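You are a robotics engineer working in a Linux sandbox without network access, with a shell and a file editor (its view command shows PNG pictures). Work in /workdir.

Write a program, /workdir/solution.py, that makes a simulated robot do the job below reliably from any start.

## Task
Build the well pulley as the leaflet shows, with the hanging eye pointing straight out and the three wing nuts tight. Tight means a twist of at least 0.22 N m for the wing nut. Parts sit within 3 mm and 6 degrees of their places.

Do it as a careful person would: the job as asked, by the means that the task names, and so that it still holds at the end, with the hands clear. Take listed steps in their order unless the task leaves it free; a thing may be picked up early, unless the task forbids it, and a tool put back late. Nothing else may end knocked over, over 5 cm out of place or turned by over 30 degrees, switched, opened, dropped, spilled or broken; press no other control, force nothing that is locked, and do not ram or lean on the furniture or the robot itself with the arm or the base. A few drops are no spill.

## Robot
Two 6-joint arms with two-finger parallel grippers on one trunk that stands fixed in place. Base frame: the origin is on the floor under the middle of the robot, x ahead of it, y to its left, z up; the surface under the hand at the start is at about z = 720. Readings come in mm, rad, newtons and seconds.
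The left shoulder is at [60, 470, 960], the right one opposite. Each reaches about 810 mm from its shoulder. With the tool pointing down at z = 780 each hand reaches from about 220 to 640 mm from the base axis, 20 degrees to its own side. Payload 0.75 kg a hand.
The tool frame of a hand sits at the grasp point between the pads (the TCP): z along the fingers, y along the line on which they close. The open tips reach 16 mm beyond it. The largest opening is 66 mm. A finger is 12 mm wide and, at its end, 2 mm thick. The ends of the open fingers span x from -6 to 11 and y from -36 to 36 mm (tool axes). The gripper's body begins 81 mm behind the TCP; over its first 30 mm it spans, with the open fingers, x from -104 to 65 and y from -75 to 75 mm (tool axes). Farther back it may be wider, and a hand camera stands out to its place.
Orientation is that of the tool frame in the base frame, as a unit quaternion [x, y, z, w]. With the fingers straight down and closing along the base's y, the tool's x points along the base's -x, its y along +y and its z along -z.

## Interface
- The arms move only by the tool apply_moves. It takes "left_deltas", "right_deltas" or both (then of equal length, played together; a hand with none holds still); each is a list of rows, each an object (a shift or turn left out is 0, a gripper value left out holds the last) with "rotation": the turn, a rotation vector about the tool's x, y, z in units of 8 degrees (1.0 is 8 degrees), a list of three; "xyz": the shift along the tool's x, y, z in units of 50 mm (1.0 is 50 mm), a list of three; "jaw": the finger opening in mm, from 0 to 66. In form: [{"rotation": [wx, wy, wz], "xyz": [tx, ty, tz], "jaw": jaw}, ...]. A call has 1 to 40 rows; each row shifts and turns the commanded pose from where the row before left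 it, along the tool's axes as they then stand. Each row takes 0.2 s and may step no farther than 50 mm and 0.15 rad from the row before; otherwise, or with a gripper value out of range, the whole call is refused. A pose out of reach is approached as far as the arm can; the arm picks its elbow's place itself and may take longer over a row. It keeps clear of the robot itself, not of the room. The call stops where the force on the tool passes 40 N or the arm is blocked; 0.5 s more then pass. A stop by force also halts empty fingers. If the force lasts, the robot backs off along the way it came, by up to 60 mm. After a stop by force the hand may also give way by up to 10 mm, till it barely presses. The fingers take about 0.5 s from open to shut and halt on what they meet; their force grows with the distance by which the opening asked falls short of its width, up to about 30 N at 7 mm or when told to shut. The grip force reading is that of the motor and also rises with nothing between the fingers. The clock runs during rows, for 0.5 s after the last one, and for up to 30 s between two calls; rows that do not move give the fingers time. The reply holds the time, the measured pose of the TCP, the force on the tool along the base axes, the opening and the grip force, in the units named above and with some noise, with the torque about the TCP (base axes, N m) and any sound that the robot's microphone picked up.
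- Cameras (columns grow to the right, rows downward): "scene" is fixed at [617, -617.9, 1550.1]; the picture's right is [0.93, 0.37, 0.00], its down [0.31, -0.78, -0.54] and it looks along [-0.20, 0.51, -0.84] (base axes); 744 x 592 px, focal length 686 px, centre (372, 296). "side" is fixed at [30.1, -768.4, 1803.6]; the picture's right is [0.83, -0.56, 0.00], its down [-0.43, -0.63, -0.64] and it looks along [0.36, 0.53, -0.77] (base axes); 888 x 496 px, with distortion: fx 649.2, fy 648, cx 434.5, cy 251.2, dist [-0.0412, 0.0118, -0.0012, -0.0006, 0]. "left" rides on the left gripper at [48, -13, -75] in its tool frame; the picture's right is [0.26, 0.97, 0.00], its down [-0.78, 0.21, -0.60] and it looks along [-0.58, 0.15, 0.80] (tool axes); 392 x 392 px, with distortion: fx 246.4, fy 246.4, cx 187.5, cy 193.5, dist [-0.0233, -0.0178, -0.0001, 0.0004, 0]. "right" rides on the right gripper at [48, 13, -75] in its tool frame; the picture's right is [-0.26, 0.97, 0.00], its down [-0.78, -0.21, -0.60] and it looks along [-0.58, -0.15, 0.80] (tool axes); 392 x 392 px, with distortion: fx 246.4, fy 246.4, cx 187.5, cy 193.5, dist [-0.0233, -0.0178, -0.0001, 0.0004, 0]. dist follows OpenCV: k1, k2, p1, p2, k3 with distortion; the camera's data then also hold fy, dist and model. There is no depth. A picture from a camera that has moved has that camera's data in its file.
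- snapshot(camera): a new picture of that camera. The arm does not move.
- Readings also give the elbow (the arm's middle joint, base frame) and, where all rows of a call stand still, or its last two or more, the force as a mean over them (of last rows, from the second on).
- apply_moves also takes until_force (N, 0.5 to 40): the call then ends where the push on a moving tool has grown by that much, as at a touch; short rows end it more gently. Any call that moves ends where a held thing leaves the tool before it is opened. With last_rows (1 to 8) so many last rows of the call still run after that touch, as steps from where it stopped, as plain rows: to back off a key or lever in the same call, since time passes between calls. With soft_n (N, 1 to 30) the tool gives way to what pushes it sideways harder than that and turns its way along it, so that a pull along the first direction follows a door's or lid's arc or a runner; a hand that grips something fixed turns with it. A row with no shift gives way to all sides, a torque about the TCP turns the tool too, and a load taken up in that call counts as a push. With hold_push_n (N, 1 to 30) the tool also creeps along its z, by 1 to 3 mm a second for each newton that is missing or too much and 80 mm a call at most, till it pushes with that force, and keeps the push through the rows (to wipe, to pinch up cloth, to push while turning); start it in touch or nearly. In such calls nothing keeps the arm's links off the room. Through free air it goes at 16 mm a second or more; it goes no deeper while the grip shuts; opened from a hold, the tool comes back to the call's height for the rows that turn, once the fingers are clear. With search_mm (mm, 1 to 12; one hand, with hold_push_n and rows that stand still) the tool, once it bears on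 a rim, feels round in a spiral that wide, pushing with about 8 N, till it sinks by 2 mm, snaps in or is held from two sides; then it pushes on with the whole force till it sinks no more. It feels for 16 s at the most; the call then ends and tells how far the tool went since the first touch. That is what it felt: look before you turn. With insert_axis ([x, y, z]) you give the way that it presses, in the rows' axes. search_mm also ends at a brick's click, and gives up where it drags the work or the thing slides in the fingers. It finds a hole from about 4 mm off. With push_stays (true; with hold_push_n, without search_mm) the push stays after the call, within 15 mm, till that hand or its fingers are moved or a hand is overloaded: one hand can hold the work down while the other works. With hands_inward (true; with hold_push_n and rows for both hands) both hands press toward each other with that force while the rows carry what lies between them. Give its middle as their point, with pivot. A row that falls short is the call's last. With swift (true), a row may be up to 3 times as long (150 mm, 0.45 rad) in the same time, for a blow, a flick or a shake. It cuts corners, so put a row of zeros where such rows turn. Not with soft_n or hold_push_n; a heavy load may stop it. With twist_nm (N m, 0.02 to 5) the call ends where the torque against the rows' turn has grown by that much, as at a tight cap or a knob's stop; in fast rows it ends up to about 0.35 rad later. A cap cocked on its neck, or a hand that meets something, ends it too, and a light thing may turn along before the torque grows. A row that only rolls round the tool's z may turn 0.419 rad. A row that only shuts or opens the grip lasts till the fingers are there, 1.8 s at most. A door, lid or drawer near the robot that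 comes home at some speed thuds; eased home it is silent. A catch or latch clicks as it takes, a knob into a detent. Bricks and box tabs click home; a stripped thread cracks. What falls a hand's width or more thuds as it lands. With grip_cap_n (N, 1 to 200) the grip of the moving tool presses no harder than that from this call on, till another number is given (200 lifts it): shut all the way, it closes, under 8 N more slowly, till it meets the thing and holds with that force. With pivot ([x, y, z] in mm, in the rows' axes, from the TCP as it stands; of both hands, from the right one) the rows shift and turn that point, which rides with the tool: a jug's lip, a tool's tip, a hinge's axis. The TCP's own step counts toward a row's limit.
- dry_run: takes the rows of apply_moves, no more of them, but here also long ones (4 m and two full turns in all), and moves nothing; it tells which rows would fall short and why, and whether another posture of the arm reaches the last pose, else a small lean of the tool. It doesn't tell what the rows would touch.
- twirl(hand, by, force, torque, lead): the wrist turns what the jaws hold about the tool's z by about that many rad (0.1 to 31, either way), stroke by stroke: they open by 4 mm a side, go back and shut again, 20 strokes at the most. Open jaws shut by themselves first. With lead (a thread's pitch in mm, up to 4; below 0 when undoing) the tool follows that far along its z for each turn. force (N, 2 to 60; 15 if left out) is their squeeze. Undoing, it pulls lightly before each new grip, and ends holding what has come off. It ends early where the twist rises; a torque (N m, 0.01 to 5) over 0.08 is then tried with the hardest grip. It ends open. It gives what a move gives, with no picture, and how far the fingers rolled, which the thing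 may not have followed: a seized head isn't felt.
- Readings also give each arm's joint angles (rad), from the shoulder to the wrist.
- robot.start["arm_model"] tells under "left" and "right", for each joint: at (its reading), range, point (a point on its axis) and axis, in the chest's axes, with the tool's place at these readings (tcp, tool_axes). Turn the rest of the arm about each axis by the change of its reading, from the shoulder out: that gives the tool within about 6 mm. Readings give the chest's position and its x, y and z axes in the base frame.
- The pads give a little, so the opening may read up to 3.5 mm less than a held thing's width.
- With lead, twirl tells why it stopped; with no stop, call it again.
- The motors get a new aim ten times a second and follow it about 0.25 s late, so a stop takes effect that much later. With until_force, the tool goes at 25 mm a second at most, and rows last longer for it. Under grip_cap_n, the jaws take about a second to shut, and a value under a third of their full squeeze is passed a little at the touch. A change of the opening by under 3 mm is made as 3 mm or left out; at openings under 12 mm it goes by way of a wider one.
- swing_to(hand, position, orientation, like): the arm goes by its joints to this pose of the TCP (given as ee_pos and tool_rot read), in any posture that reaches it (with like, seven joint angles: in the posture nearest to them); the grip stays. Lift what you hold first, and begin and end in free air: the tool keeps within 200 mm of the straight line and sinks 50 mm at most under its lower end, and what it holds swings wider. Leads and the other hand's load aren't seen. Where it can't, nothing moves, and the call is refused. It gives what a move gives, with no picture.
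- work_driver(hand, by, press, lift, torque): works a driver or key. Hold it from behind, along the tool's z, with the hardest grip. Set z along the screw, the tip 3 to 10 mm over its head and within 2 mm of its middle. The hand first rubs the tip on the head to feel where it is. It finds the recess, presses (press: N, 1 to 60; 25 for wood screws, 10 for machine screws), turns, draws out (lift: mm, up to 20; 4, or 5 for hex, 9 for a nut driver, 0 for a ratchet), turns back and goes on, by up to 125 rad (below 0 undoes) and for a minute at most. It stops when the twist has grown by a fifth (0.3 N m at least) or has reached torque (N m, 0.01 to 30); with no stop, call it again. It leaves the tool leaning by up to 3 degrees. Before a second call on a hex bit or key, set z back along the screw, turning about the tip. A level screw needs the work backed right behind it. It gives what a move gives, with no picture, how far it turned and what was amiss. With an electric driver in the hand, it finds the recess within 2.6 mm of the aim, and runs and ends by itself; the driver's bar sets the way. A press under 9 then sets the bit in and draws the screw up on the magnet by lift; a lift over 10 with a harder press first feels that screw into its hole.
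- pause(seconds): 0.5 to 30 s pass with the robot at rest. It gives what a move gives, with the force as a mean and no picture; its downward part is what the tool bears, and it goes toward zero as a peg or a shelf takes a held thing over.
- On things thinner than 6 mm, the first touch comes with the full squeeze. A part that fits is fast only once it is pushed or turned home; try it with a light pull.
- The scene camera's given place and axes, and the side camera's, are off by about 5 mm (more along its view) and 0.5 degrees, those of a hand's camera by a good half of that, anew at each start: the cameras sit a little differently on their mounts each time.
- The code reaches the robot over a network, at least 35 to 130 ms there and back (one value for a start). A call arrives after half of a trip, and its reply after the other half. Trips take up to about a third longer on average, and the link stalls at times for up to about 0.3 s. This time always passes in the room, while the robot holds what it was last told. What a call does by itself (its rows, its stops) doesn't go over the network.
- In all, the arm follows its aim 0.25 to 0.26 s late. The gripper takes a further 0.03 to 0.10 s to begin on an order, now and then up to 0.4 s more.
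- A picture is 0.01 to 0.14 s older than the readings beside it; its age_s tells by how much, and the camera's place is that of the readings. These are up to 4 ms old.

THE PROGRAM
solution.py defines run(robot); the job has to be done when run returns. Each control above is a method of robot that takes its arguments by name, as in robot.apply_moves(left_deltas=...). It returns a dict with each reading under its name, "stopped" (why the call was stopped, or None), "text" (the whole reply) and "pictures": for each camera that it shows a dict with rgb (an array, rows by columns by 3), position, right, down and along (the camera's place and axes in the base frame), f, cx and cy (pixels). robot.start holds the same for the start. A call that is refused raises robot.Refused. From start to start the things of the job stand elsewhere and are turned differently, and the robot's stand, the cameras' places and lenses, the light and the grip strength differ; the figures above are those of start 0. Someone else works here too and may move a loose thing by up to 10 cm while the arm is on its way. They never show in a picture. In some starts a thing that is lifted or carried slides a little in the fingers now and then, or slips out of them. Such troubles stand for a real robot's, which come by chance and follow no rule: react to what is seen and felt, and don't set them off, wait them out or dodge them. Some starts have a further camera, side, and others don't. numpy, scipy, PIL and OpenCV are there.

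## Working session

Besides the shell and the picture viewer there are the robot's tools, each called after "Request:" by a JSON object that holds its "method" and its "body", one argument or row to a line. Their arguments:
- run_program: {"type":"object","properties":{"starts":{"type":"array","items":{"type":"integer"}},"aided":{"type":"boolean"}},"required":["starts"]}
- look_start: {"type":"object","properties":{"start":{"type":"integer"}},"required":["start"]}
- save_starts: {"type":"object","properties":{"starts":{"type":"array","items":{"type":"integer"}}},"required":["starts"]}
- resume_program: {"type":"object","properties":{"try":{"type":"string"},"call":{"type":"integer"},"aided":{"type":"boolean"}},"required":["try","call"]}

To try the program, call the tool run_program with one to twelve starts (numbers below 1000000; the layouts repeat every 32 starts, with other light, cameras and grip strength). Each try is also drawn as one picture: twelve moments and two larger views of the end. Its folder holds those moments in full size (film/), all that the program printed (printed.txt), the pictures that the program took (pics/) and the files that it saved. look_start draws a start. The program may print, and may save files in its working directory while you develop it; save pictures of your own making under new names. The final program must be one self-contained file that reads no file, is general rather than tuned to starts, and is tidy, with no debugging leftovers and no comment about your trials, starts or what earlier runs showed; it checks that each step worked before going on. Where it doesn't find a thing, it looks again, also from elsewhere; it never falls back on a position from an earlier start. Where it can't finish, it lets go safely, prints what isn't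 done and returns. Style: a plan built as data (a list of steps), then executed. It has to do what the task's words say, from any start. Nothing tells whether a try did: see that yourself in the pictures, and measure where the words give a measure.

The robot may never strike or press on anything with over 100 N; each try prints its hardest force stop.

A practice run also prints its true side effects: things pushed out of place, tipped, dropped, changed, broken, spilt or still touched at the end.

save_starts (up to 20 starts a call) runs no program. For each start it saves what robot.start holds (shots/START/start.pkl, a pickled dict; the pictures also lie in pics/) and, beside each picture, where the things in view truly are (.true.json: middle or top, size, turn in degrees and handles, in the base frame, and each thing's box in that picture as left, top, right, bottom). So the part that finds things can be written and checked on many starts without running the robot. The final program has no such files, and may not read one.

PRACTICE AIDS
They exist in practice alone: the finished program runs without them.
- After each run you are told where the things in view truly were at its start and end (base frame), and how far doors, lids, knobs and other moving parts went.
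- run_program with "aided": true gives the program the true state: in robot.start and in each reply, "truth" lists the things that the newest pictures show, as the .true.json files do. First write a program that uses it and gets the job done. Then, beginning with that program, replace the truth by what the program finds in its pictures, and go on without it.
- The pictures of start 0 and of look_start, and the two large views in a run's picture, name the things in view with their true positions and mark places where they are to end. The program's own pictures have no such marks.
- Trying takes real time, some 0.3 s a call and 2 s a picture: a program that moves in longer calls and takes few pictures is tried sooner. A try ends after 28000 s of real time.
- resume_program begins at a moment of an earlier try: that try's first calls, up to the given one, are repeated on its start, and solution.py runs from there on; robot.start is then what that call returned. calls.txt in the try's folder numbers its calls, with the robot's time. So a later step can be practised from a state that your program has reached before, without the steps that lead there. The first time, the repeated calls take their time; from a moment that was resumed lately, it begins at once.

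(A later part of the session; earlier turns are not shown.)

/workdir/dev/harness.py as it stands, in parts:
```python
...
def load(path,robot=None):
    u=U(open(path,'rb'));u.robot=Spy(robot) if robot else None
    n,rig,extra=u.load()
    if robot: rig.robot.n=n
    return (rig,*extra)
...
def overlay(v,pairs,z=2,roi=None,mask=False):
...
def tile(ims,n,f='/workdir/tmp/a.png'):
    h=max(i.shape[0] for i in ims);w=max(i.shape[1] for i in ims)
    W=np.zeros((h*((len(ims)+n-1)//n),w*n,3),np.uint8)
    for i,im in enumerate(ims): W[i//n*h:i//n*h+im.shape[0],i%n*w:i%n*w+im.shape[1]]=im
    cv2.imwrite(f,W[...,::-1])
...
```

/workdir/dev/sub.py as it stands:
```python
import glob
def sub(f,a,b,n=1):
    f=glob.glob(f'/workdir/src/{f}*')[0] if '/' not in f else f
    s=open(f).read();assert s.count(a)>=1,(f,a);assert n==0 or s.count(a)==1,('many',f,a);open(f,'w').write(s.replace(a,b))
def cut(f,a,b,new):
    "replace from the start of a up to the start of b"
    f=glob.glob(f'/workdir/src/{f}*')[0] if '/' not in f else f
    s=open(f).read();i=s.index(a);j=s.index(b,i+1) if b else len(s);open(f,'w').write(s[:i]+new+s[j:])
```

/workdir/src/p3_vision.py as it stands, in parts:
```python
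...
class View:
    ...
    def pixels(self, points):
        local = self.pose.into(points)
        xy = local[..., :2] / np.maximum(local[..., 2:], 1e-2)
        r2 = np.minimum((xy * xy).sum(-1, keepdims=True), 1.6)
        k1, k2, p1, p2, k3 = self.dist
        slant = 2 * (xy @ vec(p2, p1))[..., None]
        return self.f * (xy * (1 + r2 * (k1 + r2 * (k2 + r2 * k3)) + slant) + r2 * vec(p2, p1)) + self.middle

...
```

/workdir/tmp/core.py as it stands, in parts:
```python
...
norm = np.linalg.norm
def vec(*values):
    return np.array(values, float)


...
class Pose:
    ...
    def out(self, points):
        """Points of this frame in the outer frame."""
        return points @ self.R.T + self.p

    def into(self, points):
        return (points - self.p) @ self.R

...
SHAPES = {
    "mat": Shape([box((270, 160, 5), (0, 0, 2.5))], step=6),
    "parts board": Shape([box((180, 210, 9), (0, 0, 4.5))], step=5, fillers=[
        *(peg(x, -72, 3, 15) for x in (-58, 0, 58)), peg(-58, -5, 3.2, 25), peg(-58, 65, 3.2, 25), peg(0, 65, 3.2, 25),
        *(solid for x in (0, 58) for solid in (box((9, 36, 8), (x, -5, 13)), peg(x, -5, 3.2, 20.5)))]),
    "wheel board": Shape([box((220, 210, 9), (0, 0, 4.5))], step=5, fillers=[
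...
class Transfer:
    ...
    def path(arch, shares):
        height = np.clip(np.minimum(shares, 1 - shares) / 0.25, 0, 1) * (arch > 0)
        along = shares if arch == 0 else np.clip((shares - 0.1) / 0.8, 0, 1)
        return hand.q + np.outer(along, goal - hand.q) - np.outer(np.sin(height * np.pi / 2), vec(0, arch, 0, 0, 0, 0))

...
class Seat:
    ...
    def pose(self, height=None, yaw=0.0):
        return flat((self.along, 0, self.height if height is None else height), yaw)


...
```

```bash
cd /workdir; grep -h "wrench" runs/020_start21/log.txt | cut -c250-900 | head -1; echo; sed -n '/start a wing nut over the eye/,$p' runs/020_start3/log.txt | grep -v "lowered left -\?0\.[0-6]" | awk '/ nut \[/{n++; if(n%4 && $0 !~ /T0.[1-9]| s base|  base/) next} {print}' | cut -c1-620 | head -60; echo; grep -n -A6 "lay\|raster" runs/020_start4/log.txt | sed -n 8,30p | cut -c1-200; grep -B3 -A3 -m1 "force on" runs/020_start4/log.txt | cut -c1-250;  grep -B6 -m1 "nut is not where" runs/020_start4/log.txt | cut -c1-250
```

```text
9/17/39 -4/0.28/12/39 -4/0.28/16/39 -3/0.26/14/39 -2/0.26/14/39 -1/0.28/16/39 -0/0.30/12/39 1/0.31/13/39 1/0.36/14/39 2/0.36/13/39 3/0.34/14/39 4/0.34/14/39 5/0.33/14/39 6/0.35/13/39 6/0.35/13/39 7/0.34/12/39 8/0.33/12/39 9/0.30/12/39 10/0.31/11/39 11/0.26/12/39 12/0.23/12/39 13/0.24/12/39 14/0.22/11/38 15/0.20/11/38 17/0.17/12/38 20/0.13/8/38 23/-0.22/11/36 25/0.03/9/25 25/-0.09/-4/24

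[501|120] Done: start a wing nut over the eye. t832 cpu72
[524|124]   nut [-0.6  0.  51. ] y68 t0.4 s0.76 TRUE[ 423 -119  785] y-23 t0 q5 1.93 T0.04 w23.2  base y-90
[527|125]   nut [-0.7  0.  50.5] y-114 t0.2 s0.70 TRUE[ 423 -119  785] y155 t0 q5 1.94 T0.05 w20.8  base y-91
[531|126]   nut [-0.7  0.  50. ] y69 t0.3 s0.74 TRUE[ 423 -119  784] y-22 t0 q5 1.93 T0.09 w23.2  base y-91
[535|127]   nut [-0.7  0.  49.2] y-111 t0.2 s0.69 TRUE[ 423 -119  784] y158 t0 q5 1.94 T0.05 w23.4  base y-91
[539|128]   nut [-0.7  0.  48.5] y66 t0.3 s0.75 TRUE[ 423 -119  783] y-25 t0 q5 1.94 T0.03 w22.1  base y-90
[543|129]   nut [-0.7  0.  48.1] y-111 t0.2 s0.72 TRUE[ 423 -119  782] y158 t0 q5 1.93 T0.06 w23.4  base y-91
[546|130]   nut [-0.7  0.  47.4] y68 t0.3 s0.74 TRUE[ 423 -119  782] y-23 t0 q5 1.93 T0.09 w22.9  base y-91
[549|131]   nut [-0.8  0.1 46.8] y-111 t0.2 s0.76 TRUE[ 423 -119  781] y157 t0 q5 1.94 T0.08 w23.2  base y-91
[552|132]   nut [-0.7  0.1 46.1] y69 t0.2 s0.72 TRUE[ 422 -119  780] y-23 t0 q5 1.94 T0.06 w23.5  base y-91
[556|133]   nut [-0.8  0.1 45.4] y-107 t0.2 s0.71 TRUE[ 422 -119  780] y161 t0 q5 1.93 T0.02 w22.9  base y-91
[560|134]   nut [-0.8  0.  44.7] y74 t0.2 s0.75 TRUE[ 422 -119  779] y-18 t0 q5 1.93 T0.07 w23.2  base y-91
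[564|135]   nut [-0.7 -0.  43.7] y-116 t0.2 s0.46 TRUE[ 422 -119  779] y162 t0 q5 1.94 T0.09 w23.7  base y-91
[565|135]   roll 23 q5 0.85 T-0.06 w22.6 stopped in row 26 (right hand): the torque grew by the amount asked; the commanded pose is now the measured one
[567|136]   nut [-0.9 -0.1 43.1] y134 t0.3 s0.56 TRUE[ 422 -119  778] y43 t0 q5 0.85 T-0.06 w22.6 s base y-90
[569|137]   nut [-0.9 -0.2 43.4] y134 t0.2 s0.52 TRUE[ 422 -119  778] y43 t0  base y-91
[610|138]   nut [-0.9 -0.2 43.4] y110 t0.3 s0.31 TRUE[ 424 -116  778] y20 t0  base y-93
[610|138]   wrench tilt 1 -94/-0.01/0/39 -94/0.01/4/39 -94/0.03/6/39 -94/0.03/10/39 -94/0.01/11/39 -94/0.04/15/39 -94/0.01/18/39 -92/0.21/15/39 -90/0.17/11/39 -88/0.23/15/39 -87/0.18/11/39 -85/0.32/12/39 -84/0.25/12/39 -83/0.37/12/39 -82/0.34/10/39 -81/0.29/10/39 -81/0.29/11/39 -80/0.34/11/39 -79/0.37/10/39 -78/0.39/12/39 -77/0.31/11/39 -76/0.42/11/39 -75/0.41/12/39 -75/0.38/10/39 -74/0.39/11/39 -73/0.43/10/39 -72/0.38/10/39 -71/0.42/10/39 -70/0.46/12/39 -69/0.47/10/39 -69/0.45/8/39 -68/0.45/10/39 -66/0.43/8/39 -66/0.46/11/39 -65/0.52/11/39 -65/-0.01/-2/39
[612|139]  measure True [-0.3  0.1 44.1] y110 t0.1 s0.44 TRUE[ 424 -116  778] y20 t0
[616|141]  measure False [-0.4  0.2 43.6] y111 t0.3 s0.70 TRUE[ 424 -116  778] y20 t0
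[616|141] Done: tighten the wing nut over the eye. t1023 cpu77
[620|143]  inspect nut [ 339 -290  740] y90 t0 s0.78 TRUE[ 343 -290  739] y-90 t0
[620|143]  plan 24 0.1s right cost 0.03 w39 tilt 6 rise 0.0
[636|148]   hold moved 3.0 mm 2 deg s0.83 w38.7
[646|149]   lowered left 1.1 F9 [-0.8 -0.2 50.1] y135 t0.1 s0.83
[650|151]  measure True [ 0.3 -0.2 51.9] y135 t0.3 s0.72 TRUE[426 -43 786] y43 t0
[650|151] Done: start a wing nut over the wheel. t1074 cpu80
[674|155]   nut [ 0.4 -0.2 51.3] y74 t0.3 s0.73 TRUE[426 -43 785] y-18 t0 q5 1.93 T0.06 w23.2  base y-92
[678|156]   nut [ 0.4 -0.2 50.6] y-110 t0.2 s0.68 TRUE[426 -43 785] y158 t0 q5 1.94 T0.04 w22.7  base y-91
[683|157]   nut [ 0.5 -0.2 49.8] y75 t0.3 s0.68 TRUE[426 -43 784] y-17 t0 q5 1.93 T0.11 w23.0  base y-91
[688|158]   nut [ 0.5 -0.1 49.3] y-109 t0.1 s0.68 TRUE[426 -43 784] y159 t0 q5 1.93 T0.04 w23.4  base y-92
[693|159]   nut [ 0.5 -0.1 48.7] y72 t0.2 s0.69 TRUE[426 -43 783] y-20 t0 q5 1.93 T0.06 w22.7  base y-92
[697|160]   nut [ 0.5 -0.1 48.2] y-105 t0.0 s0.68 TRUE[426 -43 782] y163 t0 q5 1.93 T0.05 w23.0  base y-92
[703|161]   nut [ 0.5 -0.1 47.6] y66 t0.1 s0.68 TRUE[426 -43 782] y-26 t0 q5 1.93 T0.05 w23.4  base y-92
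[709|162]   nut [ 0.5 -0.  47.1] y-102 t0.0 s0.69 TRUE[426 -43 781] y165 t0 q5 1.93 T-0.01 w23.7  base y-92
[714|163]   nut [ 0.5  0.  46.4] y73 t0.1 s0.71 TRUE[426 -43 780] y-19 t0 q5 1.93 T0.07 w23.0  base y-91
[717|164]   nut [ 0.5  0.  45.9] y-108 t0.0 s0.75 TRUE[426 -43 780] y160 t0 q5 1.94 T0.04 w23.4  base y-91
[720|165]   nut [ 0.6  0.  45.2] y76 t0.1 s0.70 TRUE[426 -43 779] y-16 t0 q5 1.93 T0.06 w23.5  base y-92
[723|166]   nut [ 0.6  0.  44.7] y-107 t0.1 s0.64 TRUE[426 -43 779] y161 t0 q5 1.93 T0.07 w22.9  base y-92
[726|166]   roll 23 q5 1.35 T-0.02 w22.7 stopped in row 11 (right hand): the torque grew by the amount asked; the commanded pose is now the measured one
[728|167]   nut [ 0.5 -0.  44.1] y105 t0.1 s0.65 TRUE[426 -42 778] y13 t0 q5 1.35 T-0.02 w22.7 s base y-92
[730|168]   nut [ 0.4 -0.1 44.4] y105 t0.1 s0.53 TRUE[426 -42 778] y13 t0  base y-92
[777|168]   wrench tilt 1 -58/0.01/4/39 -58/0.01/5/39 -58/0.04/7/39 -58/-0.01/13/39 -58/0.01/11/39 -57/0.03/16/39 -57/-0.02/18/39 -56/0.18/17/39 -54/0.17/13/39 -52/0.20/13/39 -51/0.27/15/39 -50/0.29/14/39 -49/0.22/14/39 -49/0.22/13/39 -48/0.30/13/39 -47/0.26/12/39 -46/0.24/15/39 -45/0.31/15/39 -44/0.27/14/39 -43/0.27/14/39 -43/0.29/14/39 -42/0.28/14/39 -41/0.30/14/39 -40/0.31/15/39 -39/0.31/15/39 -39/0.35/11/39 -37/0.18/16/39 -36/0.43/11/39 -34/0.34/10/39 -34/0.37/10/39 -33/0.35/11/39 -32/0.34/11/39 -31/0.37/14/39 -30/0.36/14/39 -29/0.20/14/39 -27/0.32/9/39 -26/0.27/10/39 -25/0.22/9/39 -24/0.26/11/39 -23/0.25/10/
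[777|168] TROUBLE  the right hand stopped: stopped in row 1 (right hand): the held thing left the tool; the commanded pose is now the measured one t1257 cpu84
[777|168]  recover
[796|173]   roll 23 q5 -1.35 T-0.04 w22.6 stopped in row 13 (right hand): the torque grew by the amount asked; the commanded pose is now the measured one
[798|174]   nut [ 0.4  0.  44.3] y85 t0.3 s0.69 TRUE[423 -41 778] y-5 t0 q5 -1.35 T-0.04 w22.6  base y-90
[800|175]   nut [ 0.3  0.1 44.7] y86 t0.2 s0.55 TRUE[423 -41 778] y-5 t0  base y-91
[834|175]   wrench tilt 1 -39/0.08/4/39 -39/0.05/6/39 -39/0.06/8/39 -39/0.08/11/39 -39/0.07/12/39 -39/0.06/15/39 -39/0.03/19/39 -38/0.24/18/39 -37/0.23/17/39 -36/0.28/14/39 -35/0.33/13/39 -34/0.35/11/39 -34/0.44/12/39 -33/0.35/12/39 -32/0.36/12/39 -31/0.38/12/39 -31/0.40/12/39 -30/0.45/12/39 -29/0.40/13/39 -28/0.41/11/39 -27/0.34/12/39 -26/0.34/12/39 -25/0.30/11/39 -24/0.31/12/39 -23/0.30/12/39 -22/0.28/12/39 -21/0.29/11/39 -20/0.18/13/39 -18/0.14/13/38 -15/0.11/7/38 -12/-0.04/7/37 -10/-0.01/-1/24
[834|175] TROUBLE  the right hand stopped: stopped in row 3 (right hand): the held thing left the tool; the commanded pose is now the measured one t1334 cpu87
[834|175]  recover
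[856|180]   roll 23 q5 -1.26 T0.02 w23.0 stopped in row 12 (right hand): the torque grew by the amount asked; the commanded pose is now the measured one
[858|181]   nut [ 0.3  0.1 44.5] y71 t0.3 s0.45 TRUE[420 -43 778] y-11 t0 q5 -1.26 T0.02 w23.0 s base y-91
[861|181]   roll 23 q5 -1.06 T-0.04 w23.0 stopped in row 10 (right hand): the torque grew by the amount asked; the commanded pose is now the measured one
[863|182]   nut [ 0.3  0.1 44.5] y63 t0.3 s0.40 TRUE[422 -48 778] y-20 t0 q5 -1.06 T-0.04 w23.0  base y-100
[865|183]   nut [ 0.3  0.1 44.8] y80 t0.3 s0.61 TRUE[422 -48 778] y-20 t0  base y-100
[895|183]   wrench tilt 1 -25/0.02/4/39 -25/0.02/7/39 -25/-0.03/9/39 -25/0.01/8/39 -25/-0.02/11/39 -25/-0.02/14/39 -25/-0.03/18/39 -24/0.18/18/39 -22/0.42/11/39 -21/0.40/12/39 -21/0.40/13/39 -20/0.44/11/39 -19/0.39/12/39 -18/0.40/15/39 -17/0.39/13/39 -16/0.30/14/39 -15/0.32/12/39 -14/0.28/8/39 -13/0.29/10/39 -12/0.27/9/39 -12/0.28/10/39 -11/0.24/9/39 -10/0.21/9/39 -9/0.19/12/38 -6/0.09/9/38 -3/-0.06/-2/25
[895|183] TROUBLE  the right hand stopped: stopped in row 3 (right hand): the held thing left the tool; the commanded pose is now the measured one t1415 cpu90
[895|183]  recover
[917|188]   roll 23 q5 -1.13 T0.14 w22.6 stopped in row 10 (right hand): the torque grew by the amount asked; the commanded pose is now the measured one

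--
28:[115|35] Done: lay the studded strap on the mat. t237 cpu36
29-[120|37]  inspect washer [ 513 -293  740] y-6 t1 s0.86 TRUE[ 510 -290  739] y-90 t0
30-[120|37]  plan 24 0.5s right cost 0.44 w28 tilt 12 rise 0.0
31-[132|41]  took w26.5 washer [ 516 -294  787] y-81 t2 s0.86 TRUE[ 512 -291  787] y-90 t1
32-[144|43]   lowered left 0.5 F1 [ 0.7 -0.7 49.5] y45 t0.3 s0.86
33-[162|44]   lowered left 0.5 F2 [-0.4  0.   9. ] y45 t0.2 s0.87
34-[162|44]  let go washer [500 -41 736] y-46 t0 s0.87 TRUE[495 -38 735] y-55 t1 F2 handtilt 12
[41|19]  inspect studded strap [558 -33 752] y-90 t0 s0.87 TRUE[554 -31 753] y-90 t0
[41|19]  plan 351 0.1s right cost 0.77 w8 tilt 24 rise 0.0
[61|23]  took w7.7 studded strap [554 -36 759] y-90 t0 s0.97 TRUE[550 -33 759] y-90 t1
[62|23] TROUBLE  the right hand stopped: stopped in row 5 (right hand): the force on the tool passed its limit at 40 N (the readings are from after the stop); the commanded pose is now the measured one t148 cpu33
[62|23]  recover
[72|24]   lowered left 2.1 F4
[72|24]  let go studded strap [498 -98 753] y-120 t0 s0.94 TRUE[494 -96 753] y-120 t0 F4 handtilt 23
[637|141]   lowered left 5.3 F10 [-0.7  3.6 54.3] y-45 t0.6 s0.85
[638|142]   hold moved 0.8 mm 9 deg s0.85 w38.9
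[649|143]   lowered left 2.0 F10 [-1.3 -1.6 51. ] y-45 t0.3 s0.84
[650|144]  let go nut [ 500 -115  786] y-135 t0 s0.81 TRUE[ 495 -112  786] y-135 t0 F10 handtilt 24
[653|145]  measure True [-0.  -0.4 49.1] y-45 t0.2 s0.80 TRUE[ 495 -112  786] y-135 t0
[653|145] Done: start a wing nut over the eye. t990 cpu70
[655|146] TROUBLE  the nut is not where it was seen t996 cpu70
```

```bash
cd /workdir; cat > dev/rv.py <<'EOF'
import sys;sys.path[:0]=['/workdir/tmp','/workdir/dev']
from harness import *
import glob
def rundir(n,s): return '/workdir/runs/%03d_start%d'%(n,s)
def shots(d): return pickle.load(open(d+'/shots.pkl','rb'))
def picture(d,S):
    v=S[0];v.rgb=cv2.imread(glob.glob('%s/pics/%03d_%s.*g'%(d,S[3]+1,v.name))[0])[...,::-1].copy();v.free=np.ones(v.rgb.shape[:2],np.uint8);return v
def crop(d,S,z=2,half=None,kind=None,pairs=True,pt=vec(2,0,20)):
    v=picture(d,S);c=S[2].out(pt)
    if kind: c=min((p.out(SHAPES[k].centre) for k,p in S[1] if k==kind),key=lambda p:norm(v.pixels(p)-190)+1000*(v.pose.into(p)[2]<0))
    return overlay(v,[(SHAPES[k],p) for k,p in S[1]] if pairs else [],z,(c,half) if half else None)
def show(items,z=2,n=4,half=None,**k):
    "items: (run, start, [shot numbers as in the log]) ..."
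    ims=[]
    for r,s,idx in items:
        d=rundir(r,s);S=shots(d)[0]
        ims+=[crop(d,S[i-1],z,half,**k) for i in idx]
    tile(ims,n)
def calls(r,s,a,b,h='right'):
    for n,k,kw,x in shots(rundir(r,s))[1]:
        if a<=n<=b and k=='apply_moves':
            m=[key for key in kw if 'deltas' in key][0];h=m.split('_')[0]
            print(n,h[0],len(kw[m]),x[h+'_ee_pos'],'F',x[h+'_ft_force'],'w',x[h+'_grip_width'],np.round(x[h+'_joint angles'],2)[[0,1,3,4,5,6]].tolist(),(x['stopped'] or '')[:50])
EOF
python3 - <<'EOF'
import sys;sys.path.insert(0,'/workdir/dev')
from rv import *
calls(20,4,56,64)
S,log=shots(rundir(20,4))
print([ (np.round(np.array(r.get('xyz',[0,0,0]))*50,1).tolist(),np.round(np.array(r.get('rotation',[0,0,0]))*8,1).tolist()) for r in log[61][2]['right_deltas']])
ims=[]
for r,s,i,k in ((20,4,145,'nut'),(20,4,146,'nut'),(20,21,131,'nut'),(20,21,134,'nut'),(20,3,139,'nut'),(20,3,168,'nut'),(20,21,101,'eye'),(20,21,102,'eye')):
    d=rundir(r,s);ims.append(crop(d,shots(d)[0][i-1],3,170,k))
tile(ims,4)
EOF
```

```text
56 r 2 [554.2, -37.5, 774.5] F [-7.6, -6.8, 3.8] w 20.7 [0.74, 1.09, 0.78, -0.09, 0.89, 0.35] 
57 r 2 [554.6, -35.4, 774.3] F [0.6, 0.7, 2.8] w 20.7 [0.74, 1.09, 0.78, -0.09, 0.87, 0.34] 
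59 r 2 [554.8, -35.4, 774.1] F [4.3, 4.3, 5.7] w 7.7 [0.74, 1.09, 0.78, -0.09, 0.87, 0.34] 
60 r 7 [550.4, -37.2, 780.8] F [4.5, 2.5, -8.7] w 7.7 [0.74, 1.07, 0.79, -0.08, 0.9, 0.33] 
62 r 15 [542.9, -38.8, 776.4] F [-11.7, -10.5, -2.1] w 7.7 [0.75, 1.05, 0.84, -0.09, 0.88, 0.36] stopped in row 5 (right hand): the force on the to
63 r 14 [543.5, -36.8, 830.9] F [-0.6, 0.0, -8.9] w 7.7 [0.75, 0.98, 0.81, -0.07, 0.98, 0.34] 
64 r 14 [496.7, -98.1, 819.2] F [9.6, 9.5, -6.4] w 7.7 [0.8, 0.75, 1.29, -0.36, 0.84, 1.09] 
[([-6.1, 1.4, -8.2], [-0.2, -0.8, 0.0]), ([-8.5, 1.9, -11.6], [-0.4, -1.2, 0.1]), ([-1.3, 2.3, -9.0], [-0.1, -0.8, 0.3]), ([-1.0, 3.2, -8.7], [-0.1, -0.6, 0.1]), ([3.9, 2.3, -3.2], [0.0, -0.0, 0.1]), ([4.5, 2.3, -3.3], [0.0, -0.0, 0.1]), ([4.9, 2.3, -3.5], [0.0, -0.0, 0.1]), ([5.1, 2.1, -3.5], [0.0, -0.0, 0.1]), ([5.2, 1.9, -3.5], [-0.0, -0.0, 0.1]), ([5.3, 1.7, -3.2], [-0.0, 0.0, 0.1]), ([9.1, 0.4, 2.6], [0.2, 0.6, -0.0]), ([28.1, -5.4, 28.3], [1.3, 3.3, -0.3]), ([8.1, -2.1, 10.6], [0.4, 1.1, -0.1]), ([6.2, -1.6, 8.1], [0.3, 0.9, -0.1]), ([0, 0, 0], [0, 0, 0])]Traceback (most recent call last):
  File "<stdin>", line 8, in <module>
  File "/workdir/dev/rv.py", line 9, in crop
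    v=picture(d,S);c=S[2].out(pt)
  File "/workdir/dev/rv.py", line 7, in picture
    v=S[0];v.rgb=cv2.imread(glob.glob('%s/pics/%03d_%s.*g'%(d,S[3]+1,v.name))[0])[...,::-1].copy();v.free=np.ones(v.rgb.shape[:2],np.uint8);return v
                            ~~~~~~~~~~~~~~~~~~~~~~~~~~~~~~~~~~~~~~~~~~~~~~~~~^^^
IndexError: list index out of range
```

View /workdir/tmp/a.png

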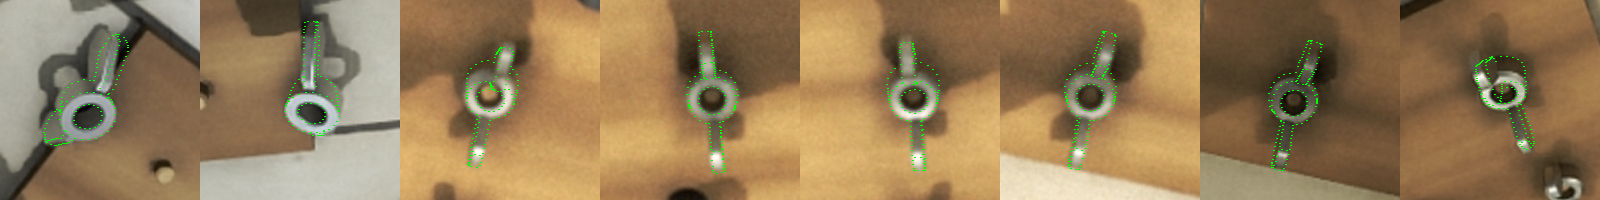

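```bash
cd /workdir; ls runs/020_start4/pics | grep png | sed -n '4,9p;140,146p' | tr '\n' ' '; ls runs/020_start4/pics | grep -c png; python3 - <<'EOF'
import sys;sys.path.insert(0,'/workdir/dev')
from rv import *
S=shots(rundir(20,4))[0];print([(s[3],s[0].name[0]) for s in S[:5]+S[136:]],len(S))
EOF
```

```text
000_side.png 004_left.png 006_left.png 009_left.png 011_left.png 014_left.png 644_right.png 646_right.png 659_right.png 661_right.png 671_right.png 673_right.png 687_right.png 168
[(3, 'l'), (5, 'l'), (7, 'l'), (9, 'l'), (11, 'l'), (598, 'r'), (610, 'r'), (612, 'r'), (622, 'r'), (624, 'r'), (638, 'r'), (640, 'r'), (650, 'r'), (653, 'r'), (655, 'r'), (657, 'r'), (659, 'r'), (661, 'r'), (663, 'r'), (665, 'r'), (667, 'r'), (669, 'r'), (671, 'r'), (673, 'r'), (675, 'r'), (677, 'r'), (679, 'r'), (681, 'r'), (683, 'r'), (685, 'r'), (687, 'r'), (689, 'r'), (691, 'r')] 164
```

```bash
cd /workdir; tail -c 100 runs/020_start4/calls.txt; python3 - <<'EOF'
import sys;sys.path.insert(0,'/workdir/dev')
from sub import *
sub('dev/rv.py','''def shots(d): return pickle.load(open(d+'/shots.pkl','rb'))''','''def shots(d):
    S,log=pickle.load(open(d+'/shots.pkl','rb'));F=sorted((f for f in glob.glob(d+'/pics/*.png') if '/000_' not in f),key=lambda f:int(f.split('/')[-1].split('_')[0]))
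    for s,f in zip(S[len(S)-len(F):] if len(F)<len(S) else S,F[-len(S):]): s.append(f)
    return S,log''')
sub('dev/rv.py',"""glob.glob('%s/pics/%03d_%s.*g'%(d,S[3]+1,v.name))[0]""","S[4]")
from rv import *
ims=[]
for r,s,i,k in ((20,4,145,'nut'),(20,4,146,'nut'),(20,21,131,'nut'),(20,21,134,'nut'),(20,3,139,'nut'),(20,3,168,'nut'),(20,21,101,'eye'),(20,21,102,'eye')):
    d=rundir(r,s);ims.append(crop(d,shots(d)[0][i-1],3,170,k))
tile(ims,4)
EOF
```

```text
moves
689 1075.1 s snapshot
690 1079.8 s apply_moves
691 1079.8 s snapshot
692 1088.7 s apply_moves
```

View /workdir/tmp/a.png

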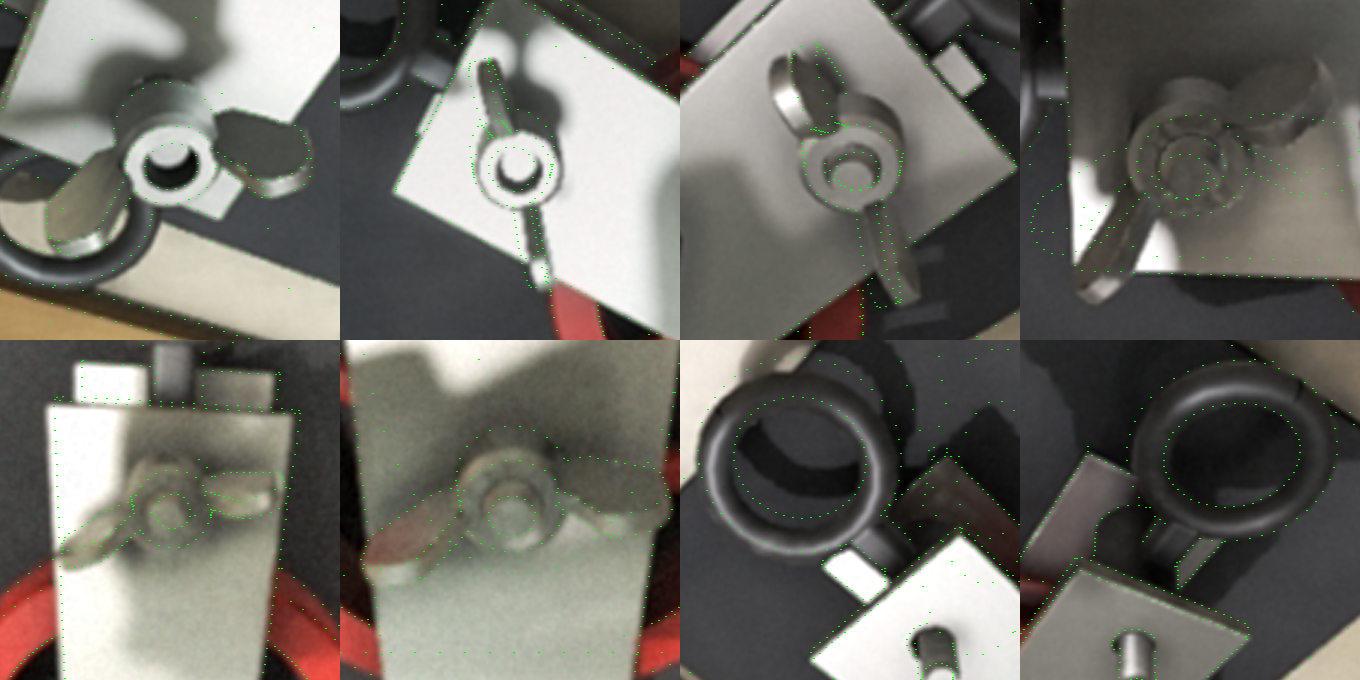

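```bash
cd /workdir; python3 - <<'EOF'
import sys;sys.path.insert(0,'/workdir/dev')
from rv import *
show([(20,4,[22,23,24])],1,3)
S,log=shots(rundir(20,4))
for n in (59,60,62,63,64): r=log[n-1][3];print(n,r['time'],r['right_ee_pos'],r['right_ft_force'],r['right_wrist_torque'],r['right_elbow'],r['left_ee_pos'])
print([ (np.round(np.array(r.get('xyz',[0,0,0]))*50,1).tolist()) for r in log[59][2]['right_deltas']])
for n in (58,61,65): print([(t['name'][:9],t['centre'],t['tilt']) for t in log[n-1][3].get('truth',[]) if 'mat' in t['name'] or 'studded' in t['name']])
EOF
sed -n 20,28p runs/020_start4/log.txt | cut -c1-200
```

```text
59 144.0 [554.8, -35.4, 774.1] [4.3, 4.3, 5.7] [-0.23, 0.25, -0.05] [277.1, -272.1, 1046.1] [278.4, 414.5, 1004.6]
60 146.0 [550.4, -37.2, 780.8] [4.5, 2.5, -8.7] [0.1, -0.18, 0.0] [275.0, -272.9, 1051.0] [278.4, 414.5, 1004.6]
62 147.8 [542.9, -38.8, 776.4] [-11.7, -10.5, -2.1] [0.09, -0.17, 0.0] [272.0, -272.0, 1057.0] [278.4, 414.5, 1004.6]
63 151.2 [543.5, -36.8, 830.9] [-0.6, 0.0, -8.9] [0.09, -0.15, -0.02] [266.8, -277.9, 1078.9] [278.4, 414.5, 1004.6]
64 154.8 [496.7, -98.1, 819.2] [9.6, 9.5, -6.4] [-0.02, 0.13, -0.09] [233.1, -292.9, 1139.0] [278.4, 414.5, 1004.6]
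[[-16.9, 3.6, -23.5], [-1.1, 1.0, -3.2], [-1.5, 0.3, -3.8], [-3.8, 0.9, -5.2], [-1.4, 0.2, -3.2], [-0.6, 0.2, -1.9], [0, 0, 0]]
[('studded s', [554.0, -31.0, 753.0], 0), ('rubber wo', [554.0, -31.0, 722.0], 0)]
[('studded s', [550.0, -33.0, 759.0], 1), ('rubber wo', [554.0, -31.0, 722.0], 0)]
[('studded s', [498.0, -93.0, 799.0], 2), ('rubber wo', [554.0, -31.0, 722.0], 0)]
[72|24]   lowered left 2.1 F4
[72|24]  let go studded strap [498 -98 753] y-120 t0 s0.94 TRUE[494 -96 753] y-120 t0 F4 handtilt 23
[82|28]  inspect studded strap [498 -98 753] y-120 t0 s0.86 TRUE[494 -96 753] y-120 t0
[82|28]  plan 351 0.2s right cost 0.25 w8 tilt 12 rise 0.0
[99|32]  took w7.7 studded strap [ 495 -101  762] y-121 t0 s0.86 TRUE[491 -99 762] y-120 t0
[108|33]   lowered left 1.8 F3
[108|33]  let go studded strap [500 -41 752] y-90 t0 s0.81 TRUE[496 -39 753] y-90 t0 F3 handtilt 11
[115|35]  inspect studded strap [500 -42 753] y-90 t0 s0.91 TRUE[496 -39 753] y-90 t0
[115|35] Done: lay the studded strap on the mat. t237 cpu36
```

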